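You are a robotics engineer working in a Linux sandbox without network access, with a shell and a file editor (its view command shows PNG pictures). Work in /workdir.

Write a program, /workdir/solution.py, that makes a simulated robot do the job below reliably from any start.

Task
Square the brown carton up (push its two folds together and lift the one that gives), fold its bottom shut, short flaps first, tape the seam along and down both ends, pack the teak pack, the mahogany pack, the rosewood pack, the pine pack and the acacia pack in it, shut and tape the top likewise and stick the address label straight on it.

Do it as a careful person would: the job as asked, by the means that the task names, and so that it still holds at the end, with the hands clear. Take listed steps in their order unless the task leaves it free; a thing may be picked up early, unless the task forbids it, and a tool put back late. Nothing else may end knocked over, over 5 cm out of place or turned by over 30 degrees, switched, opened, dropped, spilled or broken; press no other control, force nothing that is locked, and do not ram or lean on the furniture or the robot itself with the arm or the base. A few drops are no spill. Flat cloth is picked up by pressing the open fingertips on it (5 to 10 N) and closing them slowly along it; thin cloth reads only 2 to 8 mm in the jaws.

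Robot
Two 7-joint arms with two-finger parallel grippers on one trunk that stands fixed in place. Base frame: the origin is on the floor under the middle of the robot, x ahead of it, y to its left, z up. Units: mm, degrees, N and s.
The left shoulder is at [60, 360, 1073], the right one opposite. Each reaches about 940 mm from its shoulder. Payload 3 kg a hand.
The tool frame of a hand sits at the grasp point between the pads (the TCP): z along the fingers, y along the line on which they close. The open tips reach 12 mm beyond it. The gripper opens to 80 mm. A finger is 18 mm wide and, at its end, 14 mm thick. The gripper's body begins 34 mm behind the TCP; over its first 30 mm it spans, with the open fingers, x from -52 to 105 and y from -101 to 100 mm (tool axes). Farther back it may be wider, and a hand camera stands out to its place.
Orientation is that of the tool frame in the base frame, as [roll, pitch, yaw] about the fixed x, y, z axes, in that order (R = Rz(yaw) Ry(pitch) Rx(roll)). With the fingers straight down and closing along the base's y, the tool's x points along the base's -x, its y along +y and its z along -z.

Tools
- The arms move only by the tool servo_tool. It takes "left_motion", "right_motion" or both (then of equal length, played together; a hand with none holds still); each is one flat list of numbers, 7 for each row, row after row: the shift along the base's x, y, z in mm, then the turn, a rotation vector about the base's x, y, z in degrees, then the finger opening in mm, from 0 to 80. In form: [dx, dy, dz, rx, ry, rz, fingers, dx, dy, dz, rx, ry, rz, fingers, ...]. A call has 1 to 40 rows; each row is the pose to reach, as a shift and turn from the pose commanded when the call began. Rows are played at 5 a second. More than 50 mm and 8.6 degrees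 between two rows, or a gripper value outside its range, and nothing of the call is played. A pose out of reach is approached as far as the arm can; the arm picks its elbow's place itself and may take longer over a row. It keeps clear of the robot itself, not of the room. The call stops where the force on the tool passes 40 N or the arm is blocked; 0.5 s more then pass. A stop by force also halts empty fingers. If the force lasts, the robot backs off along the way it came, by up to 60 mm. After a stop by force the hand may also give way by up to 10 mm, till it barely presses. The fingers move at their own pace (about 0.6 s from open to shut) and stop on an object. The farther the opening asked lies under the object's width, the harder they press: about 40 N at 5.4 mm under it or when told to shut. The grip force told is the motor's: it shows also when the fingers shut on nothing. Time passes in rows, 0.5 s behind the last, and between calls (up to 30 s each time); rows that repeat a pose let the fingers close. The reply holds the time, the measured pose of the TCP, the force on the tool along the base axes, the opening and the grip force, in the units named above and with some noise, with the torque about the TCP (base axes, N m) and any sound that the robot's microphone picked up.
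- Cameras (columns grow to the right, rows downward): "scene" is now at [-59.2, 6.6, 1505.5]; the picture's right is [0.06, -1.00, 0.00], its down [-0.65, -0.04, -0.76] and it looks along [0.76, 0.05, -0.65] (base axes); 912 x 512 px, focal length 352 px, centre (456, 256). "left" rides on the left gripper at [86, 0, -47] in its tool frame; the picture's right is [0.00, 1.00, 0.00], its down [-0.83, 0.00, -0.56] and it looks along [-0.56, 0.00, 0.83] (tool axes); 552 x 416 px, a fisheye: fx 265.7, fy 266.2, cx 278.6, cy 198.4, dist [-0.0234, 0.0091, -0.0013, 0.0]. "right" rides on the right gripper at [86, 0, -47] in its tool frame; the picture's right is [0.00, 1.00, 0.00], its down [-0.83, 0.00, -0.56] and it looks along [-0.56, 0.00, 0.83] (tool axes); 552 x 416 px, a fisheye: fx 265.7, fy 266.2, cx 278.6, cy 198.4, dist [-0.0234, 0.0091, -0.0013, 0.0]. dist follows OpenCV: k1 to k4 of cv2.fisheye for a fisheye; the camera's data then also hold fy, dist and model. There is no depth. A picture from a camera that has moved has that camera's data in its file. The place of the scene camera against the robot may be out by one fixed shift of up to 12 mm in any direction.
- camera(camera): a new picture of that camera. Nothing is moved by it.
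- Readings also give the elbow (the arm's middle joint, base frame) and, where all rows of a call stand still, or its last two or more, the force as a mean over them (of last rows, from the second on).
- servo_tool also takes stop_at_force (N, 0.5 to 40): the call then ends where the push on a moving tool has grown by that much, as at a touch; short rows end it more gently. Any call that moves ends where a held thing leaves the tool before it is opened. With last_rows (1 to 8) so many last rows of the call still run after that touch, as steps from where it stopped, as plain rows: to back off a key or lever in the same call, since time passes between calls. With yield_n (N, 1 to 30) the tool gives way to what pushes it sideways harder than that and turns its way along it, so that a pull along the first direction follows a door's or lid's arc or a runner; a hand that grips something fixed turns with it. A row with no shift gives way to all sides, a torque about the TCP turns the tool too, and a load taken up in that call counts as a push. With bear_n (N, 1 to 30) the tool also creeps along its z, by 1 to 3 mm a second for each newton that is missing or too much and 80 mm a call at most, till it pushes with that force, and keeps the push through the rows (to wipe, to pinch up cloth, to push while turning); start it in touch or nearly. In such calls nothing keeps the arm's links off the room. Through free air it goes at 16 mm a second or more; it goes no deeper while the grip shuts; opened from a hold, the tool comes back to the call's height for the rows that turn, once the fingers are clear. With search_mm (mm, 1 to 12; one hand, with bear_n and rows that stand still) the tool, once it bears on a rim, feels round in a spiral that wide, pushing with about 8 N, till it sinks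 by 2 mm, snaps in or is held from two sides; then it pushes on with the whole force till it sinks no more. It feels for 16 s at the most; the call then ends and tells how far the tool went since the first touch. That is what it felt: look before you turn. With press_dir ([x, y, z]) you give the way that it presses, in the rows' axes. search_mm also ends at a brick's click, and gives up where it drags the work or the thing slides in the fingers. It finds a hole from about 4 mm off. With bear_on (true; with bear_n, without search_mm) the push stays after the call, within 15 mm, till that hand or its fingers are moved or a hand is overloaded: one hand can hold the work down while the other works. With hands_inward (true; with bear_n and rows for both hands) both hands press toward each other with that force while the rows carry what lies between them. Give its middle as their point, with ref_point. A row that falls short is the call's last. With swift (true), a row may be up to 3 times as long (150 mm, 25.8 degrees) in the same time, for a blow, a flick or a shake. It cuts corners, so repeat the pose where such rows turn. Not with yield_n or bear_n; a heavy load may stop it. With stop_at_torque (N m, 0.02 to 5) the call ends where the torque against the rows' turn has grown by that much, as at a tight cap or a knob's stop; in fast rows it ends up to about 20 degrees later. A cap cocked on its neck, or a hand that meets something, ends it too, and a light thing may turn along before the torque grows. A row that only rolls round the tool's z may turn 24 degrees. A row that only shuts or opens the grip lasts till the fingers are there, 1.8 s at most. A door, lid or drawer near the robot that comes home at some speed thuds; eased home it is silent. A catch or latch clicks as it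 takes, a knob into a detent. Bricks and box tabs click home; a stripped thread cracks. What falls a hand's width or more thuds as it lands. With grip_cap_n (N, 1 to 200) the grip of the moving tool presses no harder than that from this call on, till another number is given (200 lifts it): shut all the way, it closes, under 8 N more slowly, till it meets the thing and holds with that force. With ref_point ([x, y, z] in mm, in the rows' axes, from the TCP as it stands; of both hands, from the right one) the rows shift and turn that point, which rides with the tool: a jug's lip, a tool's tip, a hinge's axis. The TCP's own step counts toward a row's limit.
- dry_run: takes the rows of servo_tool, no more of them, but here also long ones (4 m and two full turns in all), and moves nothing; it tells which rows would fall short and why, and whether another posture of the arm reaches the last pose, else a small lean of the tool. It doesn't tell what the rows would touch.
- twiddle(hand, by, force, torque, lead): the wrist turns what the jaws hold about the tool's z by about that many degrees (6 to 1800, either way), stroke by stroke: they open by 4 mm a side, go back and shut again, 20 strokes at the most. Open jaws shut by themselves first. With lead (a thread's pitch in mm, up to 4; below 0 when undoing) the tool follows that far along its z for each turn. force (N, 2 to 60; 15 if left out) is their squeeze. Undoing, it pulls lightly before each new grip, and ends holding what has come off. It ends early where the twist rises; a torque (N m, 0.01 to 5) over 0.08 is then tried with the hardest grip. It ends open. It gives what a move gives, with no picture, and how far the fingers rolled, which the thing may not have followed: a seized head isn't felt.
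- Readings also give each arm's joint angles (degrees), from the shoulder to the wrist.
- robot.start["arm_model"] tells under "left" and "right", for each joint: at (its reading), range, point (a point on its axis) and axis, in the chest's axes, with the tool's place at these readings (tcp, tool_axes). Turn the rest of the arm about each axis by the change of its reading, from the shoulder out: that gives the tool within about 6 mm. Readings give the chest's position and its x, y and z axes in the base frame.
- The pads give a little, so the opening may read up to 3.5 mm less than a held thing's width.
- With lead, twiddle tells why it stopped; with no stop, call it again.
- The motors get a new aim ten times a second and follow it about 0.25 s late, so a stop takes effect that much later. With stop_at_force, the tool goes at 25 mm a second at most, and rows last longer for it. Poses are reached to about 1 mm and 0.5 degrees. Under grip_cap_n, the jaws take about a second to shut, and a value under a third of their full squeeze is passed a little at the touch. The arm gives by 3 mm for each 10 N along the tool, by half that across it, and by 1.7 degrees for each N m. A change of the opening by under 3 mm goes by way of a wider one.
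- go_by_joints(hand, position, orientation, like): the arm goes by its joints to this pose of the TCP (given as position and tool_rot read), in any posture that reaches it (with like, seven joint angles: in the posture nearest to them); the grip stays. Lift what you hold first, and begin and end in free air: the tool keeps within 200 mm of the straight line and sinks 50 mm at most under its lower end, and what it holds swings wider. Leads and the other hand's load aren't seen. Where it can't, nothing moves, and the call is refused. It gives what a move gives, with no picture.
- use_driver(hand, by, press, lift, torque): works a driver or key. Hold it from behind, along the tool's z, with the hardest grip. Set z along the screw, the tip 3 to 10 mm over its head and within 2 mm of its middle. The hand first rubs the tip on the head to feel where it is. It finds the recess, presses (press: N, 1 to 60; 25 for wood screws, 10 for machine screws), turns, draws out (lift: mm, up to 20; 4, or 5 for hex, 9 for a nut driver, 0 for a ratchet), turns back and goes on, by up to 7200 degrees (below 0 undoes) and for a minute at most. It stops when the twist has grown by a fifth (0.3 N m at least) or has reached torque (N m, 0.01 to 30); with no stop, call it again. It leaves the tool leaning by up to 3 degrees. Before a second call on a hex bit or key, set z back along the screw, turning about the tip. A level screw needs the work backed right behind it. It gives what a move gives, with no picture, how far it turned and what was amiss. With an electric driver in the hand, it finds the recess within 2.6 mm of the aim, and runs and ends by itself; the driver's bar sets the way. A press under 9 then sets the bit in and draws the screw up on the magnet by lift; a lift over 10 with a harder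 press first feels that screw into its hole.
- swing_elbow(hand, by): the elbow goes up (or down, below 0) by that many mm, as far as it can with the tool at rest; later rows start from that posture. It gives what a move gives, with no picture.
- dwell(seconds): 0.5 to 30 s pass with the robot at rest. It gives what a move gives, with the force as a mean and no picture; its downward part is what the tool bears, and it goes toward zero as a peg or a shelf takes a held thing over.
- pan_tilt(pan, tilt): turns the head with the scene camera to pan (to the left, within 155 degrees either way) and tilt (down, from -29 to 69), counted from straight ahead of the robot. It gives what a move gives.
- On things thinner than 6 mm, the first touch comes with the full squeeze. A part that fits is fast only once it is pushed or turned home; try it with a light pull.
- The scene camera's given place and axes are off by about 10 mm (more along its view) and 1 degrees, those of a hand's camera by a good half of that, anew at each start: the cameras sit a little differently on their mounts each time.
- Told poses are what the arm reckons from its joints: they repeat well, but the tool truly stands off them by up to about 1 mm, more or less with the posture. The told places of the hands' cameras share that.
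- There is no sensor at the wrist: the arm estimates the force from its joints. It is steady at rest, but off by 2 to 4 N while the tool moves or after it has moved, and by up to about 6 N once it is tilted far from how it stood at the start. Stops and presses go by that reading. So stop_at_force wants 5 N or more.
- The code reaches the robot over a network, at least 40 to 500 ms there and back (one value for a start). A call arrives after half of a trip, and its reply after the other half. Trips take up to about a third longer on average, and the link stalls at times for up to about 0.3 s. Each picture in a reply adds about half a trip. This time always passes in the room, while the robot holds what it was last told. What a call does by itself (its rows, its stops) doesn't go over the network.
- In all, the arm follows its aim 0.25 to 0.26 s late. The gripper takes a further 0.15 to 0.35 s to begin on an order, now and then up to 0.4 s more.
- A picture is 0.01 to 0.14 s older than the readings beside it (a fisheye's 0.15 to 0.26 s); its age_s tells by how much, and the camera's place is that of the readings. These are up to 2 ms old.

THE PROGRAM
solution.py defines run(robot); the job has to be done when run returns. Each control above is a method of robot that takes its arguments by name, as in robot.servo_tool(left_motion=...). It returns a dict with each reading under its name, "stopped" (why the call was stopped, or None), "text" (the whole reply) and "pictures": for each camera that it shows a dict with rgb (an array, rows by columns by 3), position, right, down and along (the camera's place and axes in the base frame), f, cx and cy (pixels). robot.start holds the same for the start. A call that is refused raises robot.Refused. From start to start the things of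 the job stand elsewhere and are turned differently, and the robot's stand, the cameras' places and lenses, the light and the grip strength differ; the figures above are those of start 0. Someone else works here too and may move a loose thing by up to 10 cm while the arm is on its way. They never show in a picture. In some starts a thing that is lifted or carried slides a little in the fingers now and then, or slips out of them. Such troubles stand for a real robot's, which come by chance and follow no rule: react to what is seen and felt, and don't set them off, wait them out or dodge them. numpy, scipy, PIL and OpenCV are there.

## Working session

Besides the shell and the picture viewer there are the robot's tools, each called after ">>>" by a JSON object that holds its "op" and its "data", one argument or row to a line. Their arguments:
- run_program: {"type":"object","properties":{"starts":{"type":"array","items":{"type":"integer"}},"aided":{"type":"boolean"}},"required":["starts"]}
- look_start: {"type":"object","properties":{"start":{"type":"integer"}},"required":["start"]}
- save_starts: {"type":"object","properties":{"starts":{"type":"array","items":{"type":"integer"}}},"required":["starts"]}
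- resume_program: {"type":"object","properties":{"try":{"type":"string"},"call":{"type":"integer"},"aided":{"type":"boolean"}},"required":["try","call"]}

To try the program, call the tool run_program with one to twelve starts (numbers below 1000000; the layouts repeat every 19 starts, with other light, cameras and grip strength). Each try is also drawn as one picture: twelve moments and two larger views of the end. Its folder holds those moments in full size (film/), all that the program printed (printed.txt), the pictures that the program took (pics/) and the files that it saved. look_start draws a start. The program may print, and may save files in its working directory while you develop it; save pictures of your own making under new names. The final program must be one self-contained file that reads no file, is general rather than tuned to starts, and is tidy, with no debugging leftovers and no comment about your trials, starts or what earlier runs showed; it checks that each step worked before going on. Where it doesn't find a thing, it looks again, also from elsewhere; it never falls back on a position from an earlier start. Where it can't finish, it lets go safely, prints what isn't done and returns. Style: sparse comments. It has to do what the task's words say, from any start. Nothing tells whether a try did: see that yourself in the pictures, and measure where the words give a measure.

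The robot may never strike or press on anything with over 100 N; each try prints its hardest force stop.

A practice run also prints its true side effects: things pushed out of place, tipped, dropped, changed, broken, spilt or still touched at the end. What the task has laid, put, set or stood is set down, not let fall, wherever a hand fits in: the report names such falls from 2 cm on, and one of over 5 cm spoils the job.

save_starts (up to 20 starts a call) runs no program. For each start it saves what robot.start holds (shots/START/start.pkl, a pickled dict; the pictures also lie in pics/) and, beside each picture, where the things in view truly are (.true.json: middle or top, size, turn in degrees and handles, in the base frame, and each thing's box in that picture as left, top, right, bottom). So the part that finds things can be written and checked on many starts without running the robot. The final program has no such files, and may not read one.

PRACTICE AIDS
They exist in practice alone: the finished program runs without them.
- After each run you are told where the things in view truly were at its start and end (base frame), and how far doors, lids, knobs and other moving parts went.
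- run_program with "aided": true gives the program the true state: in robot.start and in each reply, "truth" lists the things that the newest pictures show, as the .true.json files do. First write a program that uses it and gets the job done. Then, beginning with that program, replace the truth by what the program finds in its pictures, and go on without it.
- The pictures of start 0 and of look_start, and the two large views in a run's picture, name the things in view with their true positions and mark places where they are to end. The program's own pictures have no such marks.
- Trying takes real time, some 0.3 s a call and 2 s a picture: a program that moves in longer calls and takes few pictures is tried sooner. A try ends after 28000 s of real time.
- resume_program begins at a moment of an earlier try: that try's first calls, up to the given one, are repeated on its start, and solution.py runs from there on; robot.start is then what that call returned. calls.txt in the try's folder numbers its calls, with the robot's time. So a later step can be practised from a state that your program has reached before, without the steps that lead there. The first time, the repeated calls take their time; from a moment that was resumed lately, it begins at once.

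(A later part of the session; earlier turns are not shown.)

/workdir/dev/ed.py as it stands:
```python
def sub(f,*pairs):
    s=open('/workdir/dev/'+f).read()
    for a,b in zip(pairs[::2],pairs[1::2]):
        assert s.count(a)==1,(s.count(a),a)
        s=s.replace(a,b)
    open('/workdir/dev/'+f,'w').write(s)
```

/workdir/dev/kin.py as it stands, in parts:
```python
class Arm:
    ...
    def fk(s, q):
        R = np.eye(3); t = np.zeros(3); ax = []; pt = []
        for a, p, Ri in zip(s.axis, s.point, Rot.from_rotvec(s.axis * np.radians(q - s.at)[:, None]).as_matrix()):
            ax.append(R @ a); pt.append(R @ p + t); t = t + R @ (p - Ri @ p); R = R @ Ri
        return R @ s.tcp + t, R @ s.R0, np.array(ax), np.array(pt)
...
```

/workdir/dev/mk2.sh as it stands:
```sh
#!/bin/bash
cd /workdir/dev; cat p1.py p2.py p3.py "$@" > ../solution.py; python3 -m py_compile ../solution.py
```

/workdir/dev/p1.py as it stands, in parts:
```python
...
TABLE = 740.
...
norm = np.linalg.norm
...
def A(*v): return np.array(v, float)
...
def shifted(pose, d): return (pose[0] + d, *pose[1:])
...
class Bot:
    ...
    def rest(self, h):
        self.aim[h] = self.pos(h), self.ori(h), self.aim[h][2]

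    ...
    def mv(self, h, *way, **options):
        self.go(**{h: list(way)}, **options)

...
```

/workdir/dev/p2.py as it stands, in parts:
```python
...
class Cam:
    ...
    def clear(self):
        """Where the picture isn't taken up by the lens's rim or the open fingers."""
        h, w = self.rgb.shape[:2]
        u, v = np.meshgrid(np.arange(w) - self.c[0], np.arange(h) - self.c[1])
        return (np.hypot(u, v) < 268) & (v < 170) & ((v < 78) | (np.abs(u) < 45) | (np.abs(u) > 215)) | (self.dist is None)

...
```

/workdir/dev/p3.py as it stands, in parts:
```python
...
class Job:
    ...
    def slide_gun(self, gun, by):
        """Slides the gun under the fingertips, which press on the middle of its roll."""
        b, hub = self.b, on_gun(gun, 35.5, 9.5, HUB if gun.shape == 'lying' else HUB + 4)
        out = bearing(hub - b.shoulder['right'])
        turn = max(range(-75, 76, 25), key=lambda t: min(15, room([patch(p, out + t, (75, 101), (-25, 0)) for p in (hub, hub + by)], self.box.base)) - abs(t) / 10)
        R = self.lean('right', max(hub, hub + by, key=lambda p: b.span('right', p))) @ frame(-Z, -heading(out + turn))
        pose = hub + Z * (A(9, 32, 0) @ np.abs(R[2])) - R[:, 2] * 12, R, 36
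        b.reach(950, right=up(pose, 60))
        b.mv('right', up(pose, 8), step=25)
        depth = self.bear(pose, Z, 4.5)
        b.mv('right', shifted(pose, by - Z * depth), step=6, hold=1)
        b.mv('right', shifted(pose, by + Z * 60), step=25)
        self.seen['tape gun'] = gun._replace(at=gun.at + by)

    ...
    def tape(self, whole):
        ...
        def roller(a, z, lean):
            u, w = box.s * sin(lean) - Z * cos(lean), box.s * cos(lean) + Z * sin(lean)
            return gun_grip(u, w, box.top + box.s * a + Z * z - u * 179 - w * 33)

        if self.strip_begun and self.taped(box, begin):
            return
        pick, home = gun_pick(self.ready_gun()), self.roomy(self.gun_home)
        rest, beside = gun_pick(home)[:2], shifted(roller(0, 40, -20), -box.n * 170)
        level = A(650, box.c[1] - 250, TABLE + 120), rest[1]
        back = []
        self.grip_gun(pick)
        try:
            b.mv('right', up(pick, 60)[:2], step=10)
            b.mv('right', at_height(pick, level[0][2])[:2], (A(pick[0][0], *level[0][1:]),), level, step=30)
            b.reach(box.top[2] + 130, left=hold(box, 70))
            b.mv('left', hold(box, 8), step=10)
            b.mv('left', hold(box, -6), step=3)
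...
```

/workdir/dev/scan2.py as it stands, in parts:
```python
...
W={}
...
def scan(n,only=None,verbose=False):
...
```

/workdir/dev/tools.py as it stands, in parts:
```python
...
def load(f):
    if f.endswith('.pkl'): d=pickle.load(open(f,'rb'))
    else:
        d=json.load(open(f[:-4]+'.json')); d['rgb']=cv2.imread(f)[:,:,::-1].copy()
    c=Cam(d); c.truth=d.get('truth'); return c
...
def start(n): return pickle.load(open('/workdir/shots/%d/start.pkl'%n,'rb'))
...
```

```bash
cd /workdir/dev; cat > arms.py <<'E'
import re, sys, pickle, numpy as np
from mock import Arm
def segs(arm,q):
    P,R,ax,pt=arm.fk(np.array(q,float))
    z=R[:,2]; w7=P-207*z
    # wrist centre: on the q6 axis, nearest to w7
    wc=pt[5]+ax[5]*((w7-pt[5])@ax[5])
    el=pt[3]+ax[3]*((wc-pt[3])@ax[3])
    return {'fore':(el,wc,60),'w6':(wc-ax[5]*50,wc+ax[5]*50,50),'link':(wc,w7,50),'w7':(w7-z*50,P-105*z,48),
            'hand':(P-70*z-R[:,1]*75,P-70*z+R[:,1]*75,35),'cam':(P-62*z,P-62*z+R[:,0]*85,22)}
T=np.linspace(0,1,12)[:,None]
def gap(a,b):
    out=[]
    for k,(p,q,r) in a.items():
        for l,(u,v,s) in b.items():
            out.append((np.linalg.norm((p+(q-p)*T)[:,None]-(u+(v-u)*T)[None],axis=2).min()-r-s,k,l))
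    return min(out)
if __name__=='__main__':
    st=pickle.load(open('/workdir/shots/0/start.pkl','rb')); arm={h[0]:Arm(st,h) for h in ('left','right')}
    for run in sys.argv[1:]:
        q={}; flag=False; res=[]
        for line in open('/workdir/runs/%s/log.txt'%run):
            if 'meet the other' in line: flag=True
            if line[0]=='#':
                for h,v in re.findall(r'\| ([lr]) [^|]*?q\[([^]]*)\]',line): q[h]=[int(x) for x in v.split()]
                if len(q)==2:
                    g=gap(segs(arm['l'],q['l']),segs(arm['r'],q['r'])); res.append((round(g[0]),g[1],g[2],line.split()[0],line.split()[2],flag))
                flag=False
        print(run,'MEET',[r[:4] for r in res if r[-1]],'\n    least',[r[:5] for r in sorted(r for r in res if not r[-1])[:3]])
E
python3 arms.py $(cd ../runs; ls -d 071* 067*)
```

```text
067_start418 MEET [] 
    least [(38, 'w7', 'hand', '#157', 'lay_strip:1020<tape:1069'), (45, 'hand', 'hand', '#523', 'fold_short:892'), (49, 'w7', 'hand', '#586', 'lay_strip:1020<tape:1069')]
067_start419 MEET [] 
    least [(43, 'w7', 'hand', '#629', 'lay_strip:1020<tape:1069'), (45, 'w7', 'hand', '#154', 'lay_strip:1020<tape:1069'), (66, 'hand', 'hand', '#567', 'fold_short:892')]
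067_start420 MEET [] 
    least [(43, 'w7', 'hand', '#168', 'lay_strip:1020<tape:1069'), (62, 'hand', 'hand', '#539', 'fold_short:892'), (78, 'hand', 'hand', '#94', 'fold_short:892')]
067_start421 MEET [] 
    least [(46, 'w7', 'hand', '#638', 'lay_strip:1020<tape:1069'), (49, 'w7', 'hand', '#179', 'lay_strip:1020<tape:1069'), (54, 'hand', 'hand', '#577', 'fold_short:892')]
067_start422 MEET [] 
    least [(44, 'w7', 'hand', '#591', 'lay_strip:1020<tape:1069'), (47, 'hand', 'hand', '#529', 'fold_short:892'), (48, 'w7', 'hand', '#157', 'lay_strip:1020<tape:1069')]
067_start424 MEET [] 
    least [(47, 'w7', 'hand', '#734', 'lay_strip:1020<tape:1069'), (54, 'w7', 'hand', '#169', 'lay_strip:1020<tape:1069'), (73, 'hand', 'hand', '#647', 'fold_short:892')]
067_start427 MEET [] 
    least [(47, 'w7', 'hand', '#166', 'lay_strip:1020<tape:1069'), (60, 'hand', 'hand', '#91', 'fold_short:892'), (78, 'link', 'w6', '#285', 'spin:866')]
067_start428 MEET [] 
    least [(39, 'w7', 'hand', '#681', 'lay_strip:1020<tape:1069'), (51, 'hand', 'hand', '#619', 'fold_short:892'), (52, 'w7', 'hand', '#166', 'lay_strip:1020<tape:1069')]
067_start431 MEET [] 
    least [(53, 'w6', 'link', '#223', 'spin:864'), (55, 'hand', 'hand', '#582', 'fold_short:892'), (57, 'w6', 'w7', '#700', 'spin:864')]
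067_start434 MEET [] 
    least [(46, 'w7', 'hand', '#157', 'lay_strip:1020<tape:1069'), (50, 'hand', 'hand', '#623', 'fold_short:892'), (54, 'w7', 'hand', '#686', 'lay_strip:1020<tape:1069')]
067_start435 MEET [] 
    least [(39, 'w7', 'hand', '#615', 'lay_strip:1020<tape:1069'), (61, 'w7', 'hand', '#168', 'lay_strip:1020<tape:1069'), (63, 'hand', 'hand', '#554', 'fold_short:892')]
067_start436 MEET [] 
    least [(43, 'w7', 'hand', '#168', 'lay_strip:1020<tape:1069'), (59, 'w7', 'hand', '#661', 'lay_strip:1020<tape:1069'), (62, 'hand', 'hand', '#599', 'fold_short:892')]
071_start475 MEET [] 
    least [(36, 'w7', 'hand', '#157', 'lay_strip:1098<tape:1146'), (57, 'hand', 'w6', '#151', 'tape:1141'), (64, 'hand', 'w6', '#152', 'tape:1142')]
071_start477 MEET [] 
    least [(40, 'w7', 'hand', '#904', 'lay_strip:1098<tape:1146'), (49, 'hand', 'hand', '#828', 'tape:1141'), (50, 'hand', 'hand', '#898', 'tape:1141')]
071_start480 MEET [] 
    least [(37, 'hand', 'w6', '#690', 'tape:1140'), (44, 'w7', 'hand', '#168', 'lay_strip:1098<tape:1146'), (45, 'hand', 'w6', '#692', 'tape:1140')]
071_start481 MEET [] 
    least [(32, 'hand', 'hand', '#809', 'tape:1141'), (34, 'hand', 'hand', '#810', 'tape:1142'), (39, 'w7', 'hand', '#815', 'lay_strip:1098<tape:1146')]
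071_start484 MEET [] 
    least [(41, 'w7', 'hand', '#183', 'lay_strip:1098<tape:1146'), (59, 'hand', 'w6', '#178', 'tape:1142'), (62, 'hand', 'w6', '#177', 'tape:1141')]
071_start485 MEET [] 
    least [(19, 'hand', 'w6', '#1212', 'locate:680<see_gun:974'), (25, 'hand', 'w6', '#1090', 'locate:680<see_gun:974'), (25, 'hand', 'w6', '#1092', 'locate:680<see_gun:974')]
071_start486 MEET [(38, 'hand', 'w6', '#164'), (31, 'hand', 'w6', '#201'), (29, 'hand', 'w6', '#238'), (32, 'hand', 'w6', '#274'), (33, 'hand', 'w6', '#311'), (31, 'hand', 'w6', '#348')] 
    least [(29, 'hand', 'w6', '#202', 'tape:1149'), (30, 'hand', 'w6', '#275', 'tape:1149'), (31, 'hand', 'w6', '#347', 'tape:1140')]
071_start487 MEET [] 
    least [(40, 'w7', 'hand', '#856', 'lay_strip:1098<tape:1146'), (42, 'hand', 'hand', '#760', 'tape:1142'), (42, 'hand', 'hand', '#852', 'tape:1142')]
071_start488 MEET [] 
    least [(48, 'hand', 'hand', '#665', 'tape:1141'), (50, 'hand', 'hand', '#666', 'tape:1142'), (53, 'hand', 'hand', '#609', 'fold_short:923')]
071_start489 MEET [] 
    least [(49, 'w7', 'hand', '#195', 'lay_strip:1098<tape:1146'), (50, 'hand', 'hand', '#1019', 'fold_short:923'), (50, 'hand', 'w6', '#190', 'tape:1142')]
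071_start490 MEET [] 
    least [(49, 'w7', 'hand', '#154', 'lay_strip:1098<tape:1146'), (66, 'hand', 'w6', '#149', 'tape:1141'), (66, 'hand', 'w6', '#150', 'tape:1142')]
071_start491 MEET [(25, 'hand', 'w6', '#725')] 
    least [(23, 'hand', 'w6', '#727', 'tape:1150'), (31, 'hand', 'w6', '#723', 'tape:1140'), (33, 'hand', 'w6', '#726', 'tape:1149')]
```

```bash
cd /workdir/dev; nproc; cat > scan3.py <<'E'
import sys
exec(open('/workdir/dev/scan2.py').read().split("if __name__")[0])
from arms import segs, gap
_play=Bot.play; TAG=[]
def who():
    f,out=sys._getframe(2),[]
    while f:
        if f.f_code.co_name in Job.__dict__: out.append('%s:%d'%(f.f_code.co_name,f.f_lineno))
        f=f.f_back
    return out[0]
def play(b,rows,**o):
    i=len(b.robot.trace); _play(b,rows,**o); TAG.append((who(),i,len(b.robot.trace)))
Bot.play=play
for n in map(int,sys.argv[1:]):
    TAG.clear(); scan(n); m=W['m']; res={}
    for tag,i,k in TAG:
        if tag.split(':')[0] in ('take_stock','fold_short','square','squeeze_folds','lift_fold','roll'): continue
        for t,q in m.trace[i:k]:
            g=gap(segs(m.arm['left'],q['left']),segs(m.arm['right'],q['right']))
            if g[0]<res.get(tag,(62,))[0]: res[tag]=(round(g[0]),g[1],g[2])
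    print('   ARMS',res)
E
(for g in "11 16" "13 1" "0 7" "14 10"; do python3 scan3.py $g > /tmp/s_${g// /_}.txt 2>&1 & done; wait); cat /tmp/s_*.txt | cut -c1-600
```

```text
2
L0 t=1301 place [675. -20.]

   ARMS {'tape:678': (57, 'hand', 'hand'), 'lay_strip:635': (48, 'w7', 'hand'), 'lay_strip:637': (40, 'hand', 'hand'), 'tape:677': (60, 'hand', 'w6'), 'tape:679': (57, 'hand', 'hand')}
L7 t=1340 place [675.  40.]
  stand it bottom up 23s {'left': (0, 'q2')} 
   ARMS {'lay_strip:635': (47, 'w7', 'hand'), 'lay_strip:637': (41, 'hand', 'hand'), 'tape:678': (53, 'hand', 'hand'), 'tape:679': (53, 'hand', 'hand')}
L11 t=1467 place [675. -20.]
  tape the bottom's seam and one end 116s {'right': (4, 'q4')} 
  tape the bottom's other end 79s {'right': (4, 'q4')} 
   ARMS {'tape:677': (49, 'hand', 'w6'), 'tape:678': (42, 'hand', 'w6'), 'tape:679': (44, 'hand', 'w6'), 'tape:681': (53, 'hand', 'w6'), 'lay_strip:635': (48, 'w7', 'hand'), 'lay_strip:637': (41, 'hand', 'hand')}
L16 t=1396 place [675. -20.]

   ARMS {'tape:677': (56, 'hand', 'w6'), 'tape:678': (53, 'hand', 'w6'), 'tape:679': (54, 'hand', 'w6'), 'tape:681': (60, 'hand', 'w6'), 'lay_strip:635': (48, 'w7', 'hand'), 'lay_strip:637': (41, 'hand', 'hand')}
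L13 t=1433 place [675.  60.]
  tape the top's seam and one end 96s {'left': (1, 'q7')} 
   ARMS {'tape:681': (61, 'hand', 'hand'), 'lay_strip:635': (47, 'w7', 'hand'), 'lay_strip:637': (40, 'hand', 'hand'), 'spin:430': (54, 'w6', 'link'), 'spin:432': (51, 'w6', 'link'), 'spin:434': (51, 'w6', 'link'), 'tape:678': (50, 'hand', 'hand'), 'tape:679': (50, 'hand', 'hand')}
L1 t=1343 place [675.  60.]

   ARMS {'tape:681': (62, 'hand', 'hand'), 'lay_strip:635': (47, 'w7', 'hand'), 'lay_strip:637': (40, 'hand', 'hand'), 'spin:432': (60, 'w6', 'link'), 'spin:434': (60, 'w6', 'link'), 'tape:678': (50, 'hand', 'hand'), 'tape:679': (50, 'hand', 'hand')}
L14 t=1424 place [675. -20.]

   ARMS {'tape:678': (52, 'hand', 'hand'), 'tape:679': (52, 'hand', 'hand'), 'lay_strip:635': (48, 'w7', 'hand'), 'lay_strip:637': (41, 'hand', 'hand'), 'tape:677': (55, 'hand', 'w6')}
L10 t=1462 place [675. -20.]

   ARMS {'tape:681': (56, 'hand', 'hand'), 'lay_strip:635': (48, 'w7', 'hand'), 'lay_strip:637': (41, 'hand', 'hand'), 'tape:677': (51, 'hand', 'w6'), 'tape:678': (48, 'hand', 'hand'), 'tape:679': (48, 'hand', 'hand')}
```

```bash
cd /workdir/dev; cp p3.py p3.b7; cp p2.py p2.b7; cp p1.py p1.b7
python3 - <<'E'
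from ed import sub
sub('p3.py', "level = A(650, box.c[1] - 250, TABLE + 120), rest[1]", "level = A(650, box.c[1] - 310, TABLE + 120), rest[1]")
E
(for g in "11 16" "13 1" ; do python3 scan3.py $g > /tmp/s_${g// /_}.txt 2>&1 & done; wait); cat /tmp/s_11_16.txt /tmp/s_13_1.txt | cut -c1-600; grep -n "" p3.py | sed -n 672,690p
```

```text
L11 t=1464 place [675. -20.]
  tape the bottom's seam and one end 115s {'right': (4, 'q4')} 
  tape the bottom's other end 78s {'right': (4, 'q4')} 
   ARMS {'lay_strip:635': (48, 'w7', 'hand'), 'lay_strip:637': (41, 'hand', 'hand')}
L16 t=1393 place [675. -20.]

   ARMS {'lay_strip:635': (48, 'w7', 'hand'), 'lay_strip:637': (41, 'hand', 'hand')}
L13 t=1435 place [675.  60.]
  tape the top's seam and one end 96s {'left': (1, 'q7')} 
   ARMS {'lay_strip:635': (47, 'w7', 'hand'), 'lay_strip:637': (40, 'hand', 'hand'), 'spin:430': (54, 'w6', 'link'), 'spin:432': (51, 'w6', 'link'), 'spin:434': (51, 'w6', 'link')}
L1 t=1345 place [675.  60.]

   ARMS {'lay_strip:635': (47, 'w7', 'hand'), 'lay_strip:637': (40, 'hand', 'hand'), 'spin:432': (60, 'w6', 'link'), 'spin:434': (60, 'w6', 'link')}
672:        back = []
673:        self.grip_gun(pick)
674:        try:
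675:            b.mv('right', up(pick, 60)[:2], step=10)
676:            b.mv('right', at_height(pick, level[0][2])[:2], (A(pick[0][0], *level[0][1:]),), level, step=30)
677:            b.reach(box.top[2] + 130, left=hold(box, 70))
678:            b.mv('left', hold(box, 8), step=10)
679:            b.mv('left', hold(box, -6), step=3)
680:            back = [beside, level]
681:            b.mv('right', beside, roller(begin, 40, -10))
682:            b.mv('right', roller(begin, 24, -10), step=15)
683:            self.lay_strip(box, roller, begin, whole)
684:        finally:
685:            if b.holds('right'):
686:                b.mv('right', up(b.aim['right'], 15), *back)
687:                b.mv('left', at_height(b.aim['left'], box.top[2] + 130), step=30)
688:                b.mv('right', at_height(rest, level[0][2]), up(rest, 50), step=30)
689:                self.put_gun(rest, home)
690:            else:
```

```bash
cd /workdir/dev; for r in 071_start477 071_start489 069_start470 067_start421; do echo == $r; grep -n -B7 -A3 '  !!.*[Ff]orce' ../runs/$r/log.txt | grep -B7 -A3 -m1 '!!' | cut -c1-260; done
```

```text
== 071_start477
124-  pic 137r locate:681<see_gun:974 back B 47.4; back T 0.6; front B 47.4; in [675.0, 1.0, 921.0] -176.0; left B 91.9; right B 91.7
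125-  find tape gun/lying x1 score 0.90 fit 0.94 [ 748.7 -260.6] 3.2 err [0.7 0.4] 0.2
126-#138 t=260 slide_gun:983<ready_gun:1075 | r [ 710. -264.  950.] g[ 0.4 -0.4 -0.3] F[-1. -1. -1.] 79.7/0 q[ 14  26  -6 100   3  53   3]
127-#139 t=262 slide_gun:983<ready_gun:1075 | r [ 783. -249.  950.] g[-0.5  0.  -0.5] F[ 1. -2.  1.] 36.2/0 q[12 39 -5 78  3 62 -1]
128-#141 t=263 slide_gun:983<ready_gun:1075 | r [ 784. -249.  867.] g[-0.1 -0.3  0.7] F[-1.  0. -2.] 36.2/0 q[13 46 -6 79  5 54 -2]
129-#142 t=265 slide_gun:984<ready_gun:1075 | r [ 784. -249.  815.] g[0.1 0.4 0.2] F[-1. -1. -1.] 36.2/0 q[12 51 -5 79  5 49 -2]
130-#143 t=267 bear:1086<slide_gun:985 | r [ 784. -249.  806.] g[ 0.5 -0.1  4.1] F[-3. -1.  6.] 36.2/0 q[12 52 -5 78  5 49 -2]
131:  !! stopped in row 3 (right hand): the force on the tool passed its limit at 40 N (the readings are from after the stop); the commanded pose is now the measured one ['stopped in row 3 (right hand): the force on the tool passed its limit at 40 N (the readi
132-#144 t=268 slide_gun:986<ready_gun:1075 | r [ 786. -248.  806.] g[0. 0. 0.] F[-2.  0.  1.] 36.5/0 q[12 52 -5 78  5 49 -2]
133-TROUBLE Trouble('stopped in row 3 (right hand): the force on the tool passed its limit at 40 N (the readings are from after the stop); the commanded pose is now the measured one')
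134-#145 t=268 withdraw:627 | l [ 585.  171. 1085.] g[ 0.  -0.2  0. ] F[-1.  1. -1.] 79.9/0 q[  7   0  10 118   4  58 -46]
== 071_start489
124-  pic 138r locate:681<see_gun:974 back B 47.2; front B 47.3; in [676.0, -18.0, 921.0] -176.0; left B 92.2; right B 91.2
125-  find tape gun/lying x1 score 0.92 fit 0.93 [ 780.7 -407.2] 0.2 err [-1.3 -0.2] 0.2
126-#139 t=264 slide_gun:983<ready_gun:1075 | r [ 742. -407.  949.] g[-0.5  0.3 -0.6] F[ 2. -2. -1.] 80.0/0 q[ 3 30 -8 93  5 56 -7]
127-#140 t=265 slide_gun:983<ready_gun:1075 | r [ 815. -397.  949.] g[-0.2  0.3 -0.6] F[ 1. -1. -1.] 35.9/0 q[ 2 42 -7 74  6 59 -3]
128-#142 t=267 slide_gun:983<ready_gun:1075 | r [ 816. -398.  867.] g[0.3 0.1 0. ] F[ 0. -1. -1.] 35.9/0 q[ 2 49 -6 75  6 51 -3]
129-#143 t=268 slide_gun:984<ready_gun:1075 | r [ 815. -398.  816.] g[-0.6  0.1  0.3] F[-1. -2.  1.] 35.9/0 q[ 1 54 -6 74  7 47 -3]
130-#144 t=270 bear:1086<slide_gun:985 | r [ 816. -398.  807.] g[0.4 0.1 4. ] F[-1. -1.  6.] 35.8/0 q[ 1 55 -6 74  7 47 -3]
131:  !! stopped in row 3 (right hand): the force on the tool passed its limit at 40 N (the readings are from after the stop); the commanded pose is now the measured one ['stopped in row 3 (right hand): the force on the tool passed its limit at 40 N (the readi
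132-#145 t=271 slide_gun:986<ready_gun:1075 | r [ 818. -393.  807.] g[0. 0. 0.] F[-0. -1.  1.] 35.9/0 q[ 2 55 -6 73  7 47 -2]
133-TROUBLE Trouble('stopped in row 3 (right hand): the force on the tool passed its limit at 40 N (the readings are from after the stop); the commanded pose is now the measured one')
134-#146 t=272 withdraw:627 | l [ 587.  153. 1085.] g[0. 0. 0.] F[0. 1. 1.] 80.0/0 q[ 11   0   8 116   3  59 -43]
== 069_start470
124-  pic 138r locate:670<see_gun:963 back B 47.3; front B 47.2; in [678.0, -19.0, 921.0] -176.0; left B 91.0; right B 91.7
125-  find tape gun/lying x1 score 0.94 fit 0.88 [ 783.1 -406.9] 0.2 err [1.1 0.1] 0.2
126-#139 t=256 slide_gun:972<ready_gun:1046 | r [ 743. -408.  949.] g[ 0.2 -0.2 -0.8] F[-0. -1.  1.] 80.1/0 q[  9  31 -16  93  10  56 -10]
127-#140 t=258 slide_gun:972<ready_gun:1046 | r [ 818. -397.  949.] g[ 0.3  0.1 -0.6] F[-1. -1.  1.] 36.0/0 q[  7  43 -14  74  12  59  -6]
128-#142 t=261 slide_gun:972<ready_gun:1046 | r [ 817. -397.  867.] g[-0.5 -0.  -0.1] F[ 0. -2.  0.] 36.0/0 q[  6  49 -13  76  13  51  -6]
129-#143 t=262 slide_gun:973<ready_gun:1046 | r [ 818. -397.  816.] g[ 0.4 -0.1  0.2] F[ 0. -1.  1.] 36.0/0 q[  6  54 -12  74  13  47  -7]
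130-#144 t=264 bear:1057<slide_gun:974 | r [ 818. -397.  807.] g[ 0.3 -0.1  3.9] F[-2. -0.  8.] 36.0/0 q[  6  55 -12  74  13  46  -6]
131:  !! stopped in row 6 (right hand): the force on the tool passed its limit at 40 N (the readings are from after the stop); the commanded pose is now the measured one ['stopped in row 6 (right hand): the force on the tool passed its limit at 40 N (the readi
132-#145 t=266 slide_gun:975<ready_gun:1046 | r [ 829. -378.  807.] g[0. 0. 0.] F[-0.  0.  2.] 36.0/0 q[  7  58 -12  70  13  48  -4]
133-TROUBLE Trouble('stopped in row 6 (right hand): the force on the tool passed its limit at 40 N (the readings are from after the stop); the commanded pose is now the measured one')
134-#146 t=267 withdraw:616 | l [ 587.  151. 1086.] g[0.1 0.  0. ] F[ 1.  2. -2.] 79.4/0 q[  9   0  10 116   3  59 -43]
== 067_start421
124-  pic 137r locate:650<see_gun:943 back B 47.7; back T 1.1; front B 47.9; in [676.0, -20.0, 921.0] -177.0; left B 91.6; right B 91.7
125-  find tape gun/lying x1 score 0.89 fit 0.96 [ 766.5 -266. ] 6.7 err [-0.5  0. ] -0.3
126-#138 t=302 slide_gun:952<ready_gun:987 | r [ 729. -271.  950.] g[ 0.3 -0.6 -0.1] F[0. 1. 2.] 80.0/0 q[12 28 -5 96  2 54 -1]
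127-#139 t=303 slide_gun:952<ready_gun:987 | r [ 801. -253.  950.] g[ 0.3 -0.3  0.2] F[1. 2. 1.] 36.4/0 q[11 43 -4 71  3 64 -1]
128-#141 t=306 slide_gun:952<ready_gun:987 | r [ 801. -253.  867.] g[ 0.4 -0.8  0.2] F[-0.  1.  1.] 36.4/0 q[11 49 -3 73  3 56 -1]
129-#142 t=307 slide_gun:953<ready_gun:987 | r [ 801. -253.  815.] g[ 0.4 -0.7  0.4] F[2. 1. 2.] 36.4/0 q[10 54 -3 73  3 52 -1]
130-#143 t=310 bear:1009<slide_gun:954 | r [ 802. -253.  806.] g[ 0.8 -0.4  4.1] F[-2.  1.  7.] 36.4/0 q[10 55 -3 72  3 51 -1]
131:  !! stopped in row 5 (right hand): the force on the tool passed its limit at 40 N (the readings are from after the stop); the commanded pose is now the measured one ['stopped in row 5 (right hand): the force on the tool passed its limit at 40 N (the readi
132-#144 t=311 slide_gun:955<ready_gun:987 | r [ 813. -244.  806.] g[0. 0. 0.] F[-0.  0.  0.] 36.4/0 q[10 58 -3 66  3 54 -1]
133-TROUBLE Trouble('stopped in row 5 (right hand): the force on the tool passed its limit at 40 N (the readings are from after the stop); the commanded pose is now the measured one')
134-#145 t=312 withdraw:596 | l [ 587.  153. 1086.] g[0. 0. 0.] F[ 0. -0.  1.] 80.0/0 q[  6   0  14 116   3  59 -43]
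```

```bash
cd /workdir/dev; python3 - <<'E'
from ed import sub
sub('p3.py', "b.mv('right', shifted(pose, by - Z * depth), step=6, hold=1)", "b.mv('right', shifted(pose, by - Z * depth), step=4, hold=1)")
E
cat drop.py; cat ../runs/071_start475/printed.txt | cut -c1-200; grep -n "STEP pack\|DROP\|TROUBLE" ../runs/071_start475/log.txt | cut -c1-150
```

```text
# ---- dev only: lets go of a carried thing on purpose, to exercise the recovery
_D = {'rng': None, 'gun': 0, 'pack': 0}
_RATE = {'gun': .02, 'pack': .04}
_MOST = {'gun': 2, 'pack': 2}
_play2 = Bot.play
def _dropping(b, rows, **o):
    if _D['rng'] is None:
        _D['rng'] = np.random.default_rng(int(abs(b.last['left_position'][0] * 1000 + b.last['right_position'][1] * 10)))
        _D['early'] = _D['rng'].random() < .35
    f, names = sys._getframe(1), []
    while f: names.append(f.f_code.co_name); f = f.f_back
    kind = 'gun' if 'tape' in names and not {'lay_strip', 'ready_gun'} & set(names) and (_D['early'] or b.last['time'] > 750) else 'pack' if 'move_pack' in names and 'regrip' not in names else None
    for h, r in rows.items():
        if kind and len(rows) == 1 and b.holds(h) and r[-1][2] == 0 and _D[kind] < _MOST[kind]:
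            for k in range(len(r)):
                if r[k][0][2] > (965 if kind == 'pack' else 950) and norm(r[k][0] - (r[k - 1] if k else b.aim[h])[0]) > 4 and _D['rng'].random() < _RATE[kind]:
                    _D[kind] += 1
                    _play2(b, {h: r[:k + 1] + [(*r[k][:2], 80)] * 4}, **o)
                    _play2(b, {h: [(*r[k][:2], 0)] * 2})
                    L('  FORCED DROP', kind, r[k][0].round(), _who()); print('t=%.0f #%d forced drop of %s at %s' % (b.last['time'], _S['n'], kind, r[k][0].round()))
                    b.sounds.append('thud')
                    raise Trouble('')
    return _play2(b, rows, **o)
Bot.play = _dropping
t=731 #429 forced drop of pack at [702.  13. 975.]
t=860 #508 forced drop of pack at [740.  84. 975.]
t=914 #549 pack: it is nowhere to be seen
t=966 #590 pack: it is nowhere to be seen
t=1020 #631 pack: it is nowhere to be seen
t=1073 #672 pack: it is nowhere to be seen
t=1125 #713 pack: it is nowhere to be seen
Stopped: it is nowhere to be seen. Not done: pack the pine pack; pack the acacia pack; bring the carton to the middle; fold the top's short flaps; turn the carton; fold the top's long flaps; tape the 
279:STEP pack ('teak',) call 329
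311:STEP pack ('mahogany',) call 366
343:STEP pack ('rosewood',) call 404
363:  FORCED DROP pack [702.  13. 975.] enter:1342<stow:1348
364:TROUBLE Trouble('')
369:STEP pack ('rosewood',) call 434
399:STEP pack ('pine',) call 469
431:  FORCED DROP pack [740.  84. 975.] enter:1342<stow:1348
432:TROUBLE Trouble('')
437:STEP pack ('pine',) call 513
474:TROUBLE Trouble('it is nowhere to be seen')
478:STEP pack ('pine',) call 554
515:TROUBLE Trouble('it is nowhere to be seen')
519:STEP pack ('pine',) call 595
556:TROUBLE Trouble('it is nowhere to be seen')
560:STEP pack ('pine',) call 636
597:TROUBLE Trouble('it is nowhere to be seen')
601:STEP pack ('pine',) call 677
638:TROUBLE Trouble('it is nowhere to be seen')
```

```bash
cd /workdir/dev; sed -n 360,405p ../runs/071_start475/log.txt | sed -E 's/ q\[[^]]*\]//g; s/ +/ /g' | cut -c1-250
```

```text
#427 t=725 enter:1342<stow:1348 | l [791. 332. 974.] g[-0.4 0. -0.9] F[-0. -1. -3.] 45.6/25
#428 t=729 enter:1342<stow:1348 | l [702. 13. 975.] g[-0.7 0.5 0.4] F[-1. -0. -1.] 79.6/0 heard: thud
#429 t=731 enter:1342<stow:1348 | l [702. 13. 975.] g[-0.6 0.1 0.4] F[-0. -1. -1.] 0.0/19
 FORCED DROP pack [702. 13. 975.] enter:1342<stow:1348
TROUBLE Trouble('')
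#430 t=733 withdraw:625 | l [702. 13. 975.] g[-0.6 0.1 0.4] F[ 0. -1. -1.] 57.7/0
#431 t=734 withdraw:627 | l [ 702. 13. 1030.] g[-0.7 -0.1 -0.3] F[-1. -1. -2.] 57.7/0
#432 t=735 withdraw:627 | r [ 430. -469. 1100.] g[-0.4 0.7 -0.1] F[1. 0. 1.] 80.0/0
#433 t=739 withdraw:629 | l [ 430. 469. 1100.] g[ 0. -0.6 0.1] F[-1. -1. -1.] 80.0/0
STEP pack ('rosewood',) call 434
#437 t=745 see_carton:694<see_box:705 | l [ 590. 144. 1086.] g[-1. 0.3 0.4] F[-1. -2. 0.] 80.0/0 | r [ 591. -197. 1085.] g[ 0.1 0.1 -0.4] F[ 1. -0. 1.] 80.0/0
 pic 440l see_carton:695<see_box:705 back T -1.3; in [678.0, -26.0, 748.0] 88.0; left B 89.9; left wall 89.3; ma [705.0, 71.0, 761.0] 179.0 0; right B 89.9; ro [702.0, 14.0, 761.0] -6.0 0; te [701.0, -120.0, 761.0] 178.0 0
 pic 441r see_carton:695<see_box:705 back T -1.3; in [678.0, -26.0, 748.0] 88.0; left B 89.9; left wall 89.3; ma [705.0, 71.0, 761.0] 179.0 0; right B 89.9; ro [702.0, 14.0, 761.0] -6.0 0; te [701.0, -120.0, 761.0] 178.0 0
 find box/85 x2 score 0.50 fit 0.67 [679.1 -26.7] 87.7 err [ 1.1 -0.7] -0.3
#443 t=752 see_inside:1394<arrange:1407 | l [ 430. 470. 1100.] g[-0.2 -0.2 0.5] F[-1. -1. -1.] 80.0/0
#446 t=756 see_inside:1396<arrange:1407 | r [706. -27. 975.] g[-0.1 0.5 0.4] F[-0. -1. 1.] 80.0/0
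 pic 448r see_inside:1397<arrange:1407 back B 90.1; back T -1.3; in [678.0, -26.0, 748.0] 88.0; left wall 89.3; ma [705.0, 71.0, 761.0] 179.0 0; ro [702.0, 14.0, 761.0] -6.0 0; te [701.0, -120.0, 761.0] 178.0 0
 find rosewood/28.0 x1 score 0.83 fit 0.85 [702.9 13.5] -6.4 err [ 0.9 -0.5] -0.4
#449 t=758 enter:1342<draw_back:1438 | r [690. -27. 975.] g[-0.8 0.2 -0.2] F[ 0. -0. 0.] 80.0/0
#451 t=760 enter:1342<draw_back:1438 | r [691. -27. 955.] g[-0.3 0.6 -0.1] F[ 0. -0. 1.] 80.0/0
#452 t=766 enter:1343<draw_back:1438 | r [710. -28. 858.] g[-0. 0. -0.2] F[-1. -0. 2.] 80.0/0
#453 t=767 draw_back:1440<arrange:1420 | r [701. -33. 795.] g[0.4 0.1 0. ] F[ 2. -1. -0.] 80.0/0
#454 t=769 draw_back:1441<arrange:1420 | r [701. -34. 787.] g[ 0.4 -0.1 4.3] F[-0. -2. 9.] 79.6/0
#455 t=772 draw_back:1442<arrange:1420 | r [701. -44. 784.] g[0.3 0.2 1.4] F[ 3. -1. 5.] 29.6/0
#456 t=775 draw_back:1443<arrange:1420 | r [701. -28. 975.] g[-0.4 0.1 -0.3] F[ 1. -2. -0.] 29.6/0
 pic 457r see_inside:1397<arrange:1407 back B 90.1; back T -1.4; front T -1.5; in [677.0, -27.0, 748.0] 88.0; left wall 89.3; ma [704.0, 70.0, 761.0] 179.0 0; ro [700.0, -18.0, 758.0] -2.0 0; te [700.0, -121.0, 761.0] 178.0 0
 find rosewood/28.0 x1 score 0.88 fit 0.83 [699.8 -18.1] -2.3 err [-0.2 -0.1] -0.3
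#458 t=776 enter:1342<regrip:1448 | r [691. -27. 975.] g[-0.1 0.2 0.1] F[ 3. 1. -0.] 80.0/0
#460 t=778 enter:1342<regrip:1448 | r [691. -27. 955.] g[-0.3 0.3 -0.1] F[ 1. -0. 1.] 80.0/0
#461 t=784 enter:1343<regrip:1448 | r [710. -28. 858.] g[-0.2 -0.3 -0.3] F[-0. 0. 1.] 80.0/0
#462 t=788 regrip:1450<arrange:1418 | r [702. -18. 774.] g[0. 0.5 0.4] F[ 2. -0. 1.] 80.0/0
#463 t=790 regrip:1451<arrange:1418 | r [702. -18. 774.] g[0. 0.2 0.2] F[ 2. -0. 0.] 45.6/25
#464 t=792 regrip:1453<arrange:1418 | r [701. -18. 814.] g[-0.7 -0.2 -0.3] F[ 1. -1. 0.] 45.6/25
#465 t=793 deposit:1372<regrip:1454 | r [707. -28. 785.] g[ 0.1 0. -0.6] F[0. 0. 1.] 45.6/25
#466 t=795 deposit:1373<regrip:1454 | r [708. -28. 774.] g[0.4 0.2 0.2] F[0. 1. 0.] 45.6/25
#467 t=796 deposit:1375<regrip:1454 | r [708. -28. 774.] g[0.5 0.3 0.2] F[0. 1. 2.] 57.7/0
#468 t=798 deposit:1379<regrip:1454 | r [707. -28. 975.] g[-0.2 -0.2 0.3] F[ 0. -0. 0.] 57.7/0
 pic 469r see_inside:1397<arrange:1407 back B 90.0; back T -1.4; front T -1.4; in [677.0, -27.0, 748.0] 88.0; left wall 89.3; ma [704.0, 70.0, 761.0] 179.0 0; ro [706.0, -28.0, 758.0] -2.0 0; te [700.0, -121.0, 761.0] 178.0 0
 find rosewood/28.0 x1 score 0.92 fit 0.87 [705.9 -27.9] -2.3 err [-0.1 0.1] -0.3
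STEP pack ('pine',) call 469
#472 t=803 see_carton:694<see_box:705 | l [ 591. 142. 1086.] g[ 0.3 -1.9 -0.1] F[-1. -1. -0.] 80.0/0 | r [ 590. -198. 1086.] g[-0.9 -0.6 -0.1] F[0. 0. 2.] 79.6/0
 pic 475l see_carton:695<see_box:705 back T -1.4; front T -1.4; in [677.0, -27.0, 748.0] 88.0; left B 89.8; left wall 89.3; ma [704.0, 70.0, 761.0] 179.0 0; right B 89.8; ro [706.0, -28.0, 758.0] -2.0 0; te [700.0, -121.0, 761.0] 178.0 0
 pic 476r see_carton:695<see_box:705 back T -1.4; front T -1.4; in [677.0, -27.0, 748.0] 88.0; left B 89.8; left wall 89.3; ma [704.0, 70.0, 761.0] 179.0 0; right B 89.8; ro [706.0, -28.0, 758.0] -2.0 0; te [700.0, -121.0, 761.0] 178.0 0
 find box/85 x2 score 0.44 fit 0.68 [677.7 -27.5] 87.6 err [ 0.7 -0.5] -0.4
#478 t=809 see_pack:1284<pack:1305 | r [ 429. -470. 1100.] g[-0.6 0.2 0. ] F[ 0. -0. 1.] 79.6/0
#480 t=813 locate:680<see_pack:1285 | l [ 800. 271. 1003.] g[-0.4 0.3 0.2] F[ 1. -0. -1.] 80.0/0
```

```bash
cd /workdir/dev; ./mk2.sh dbg.py
```

```text
(no output)
```

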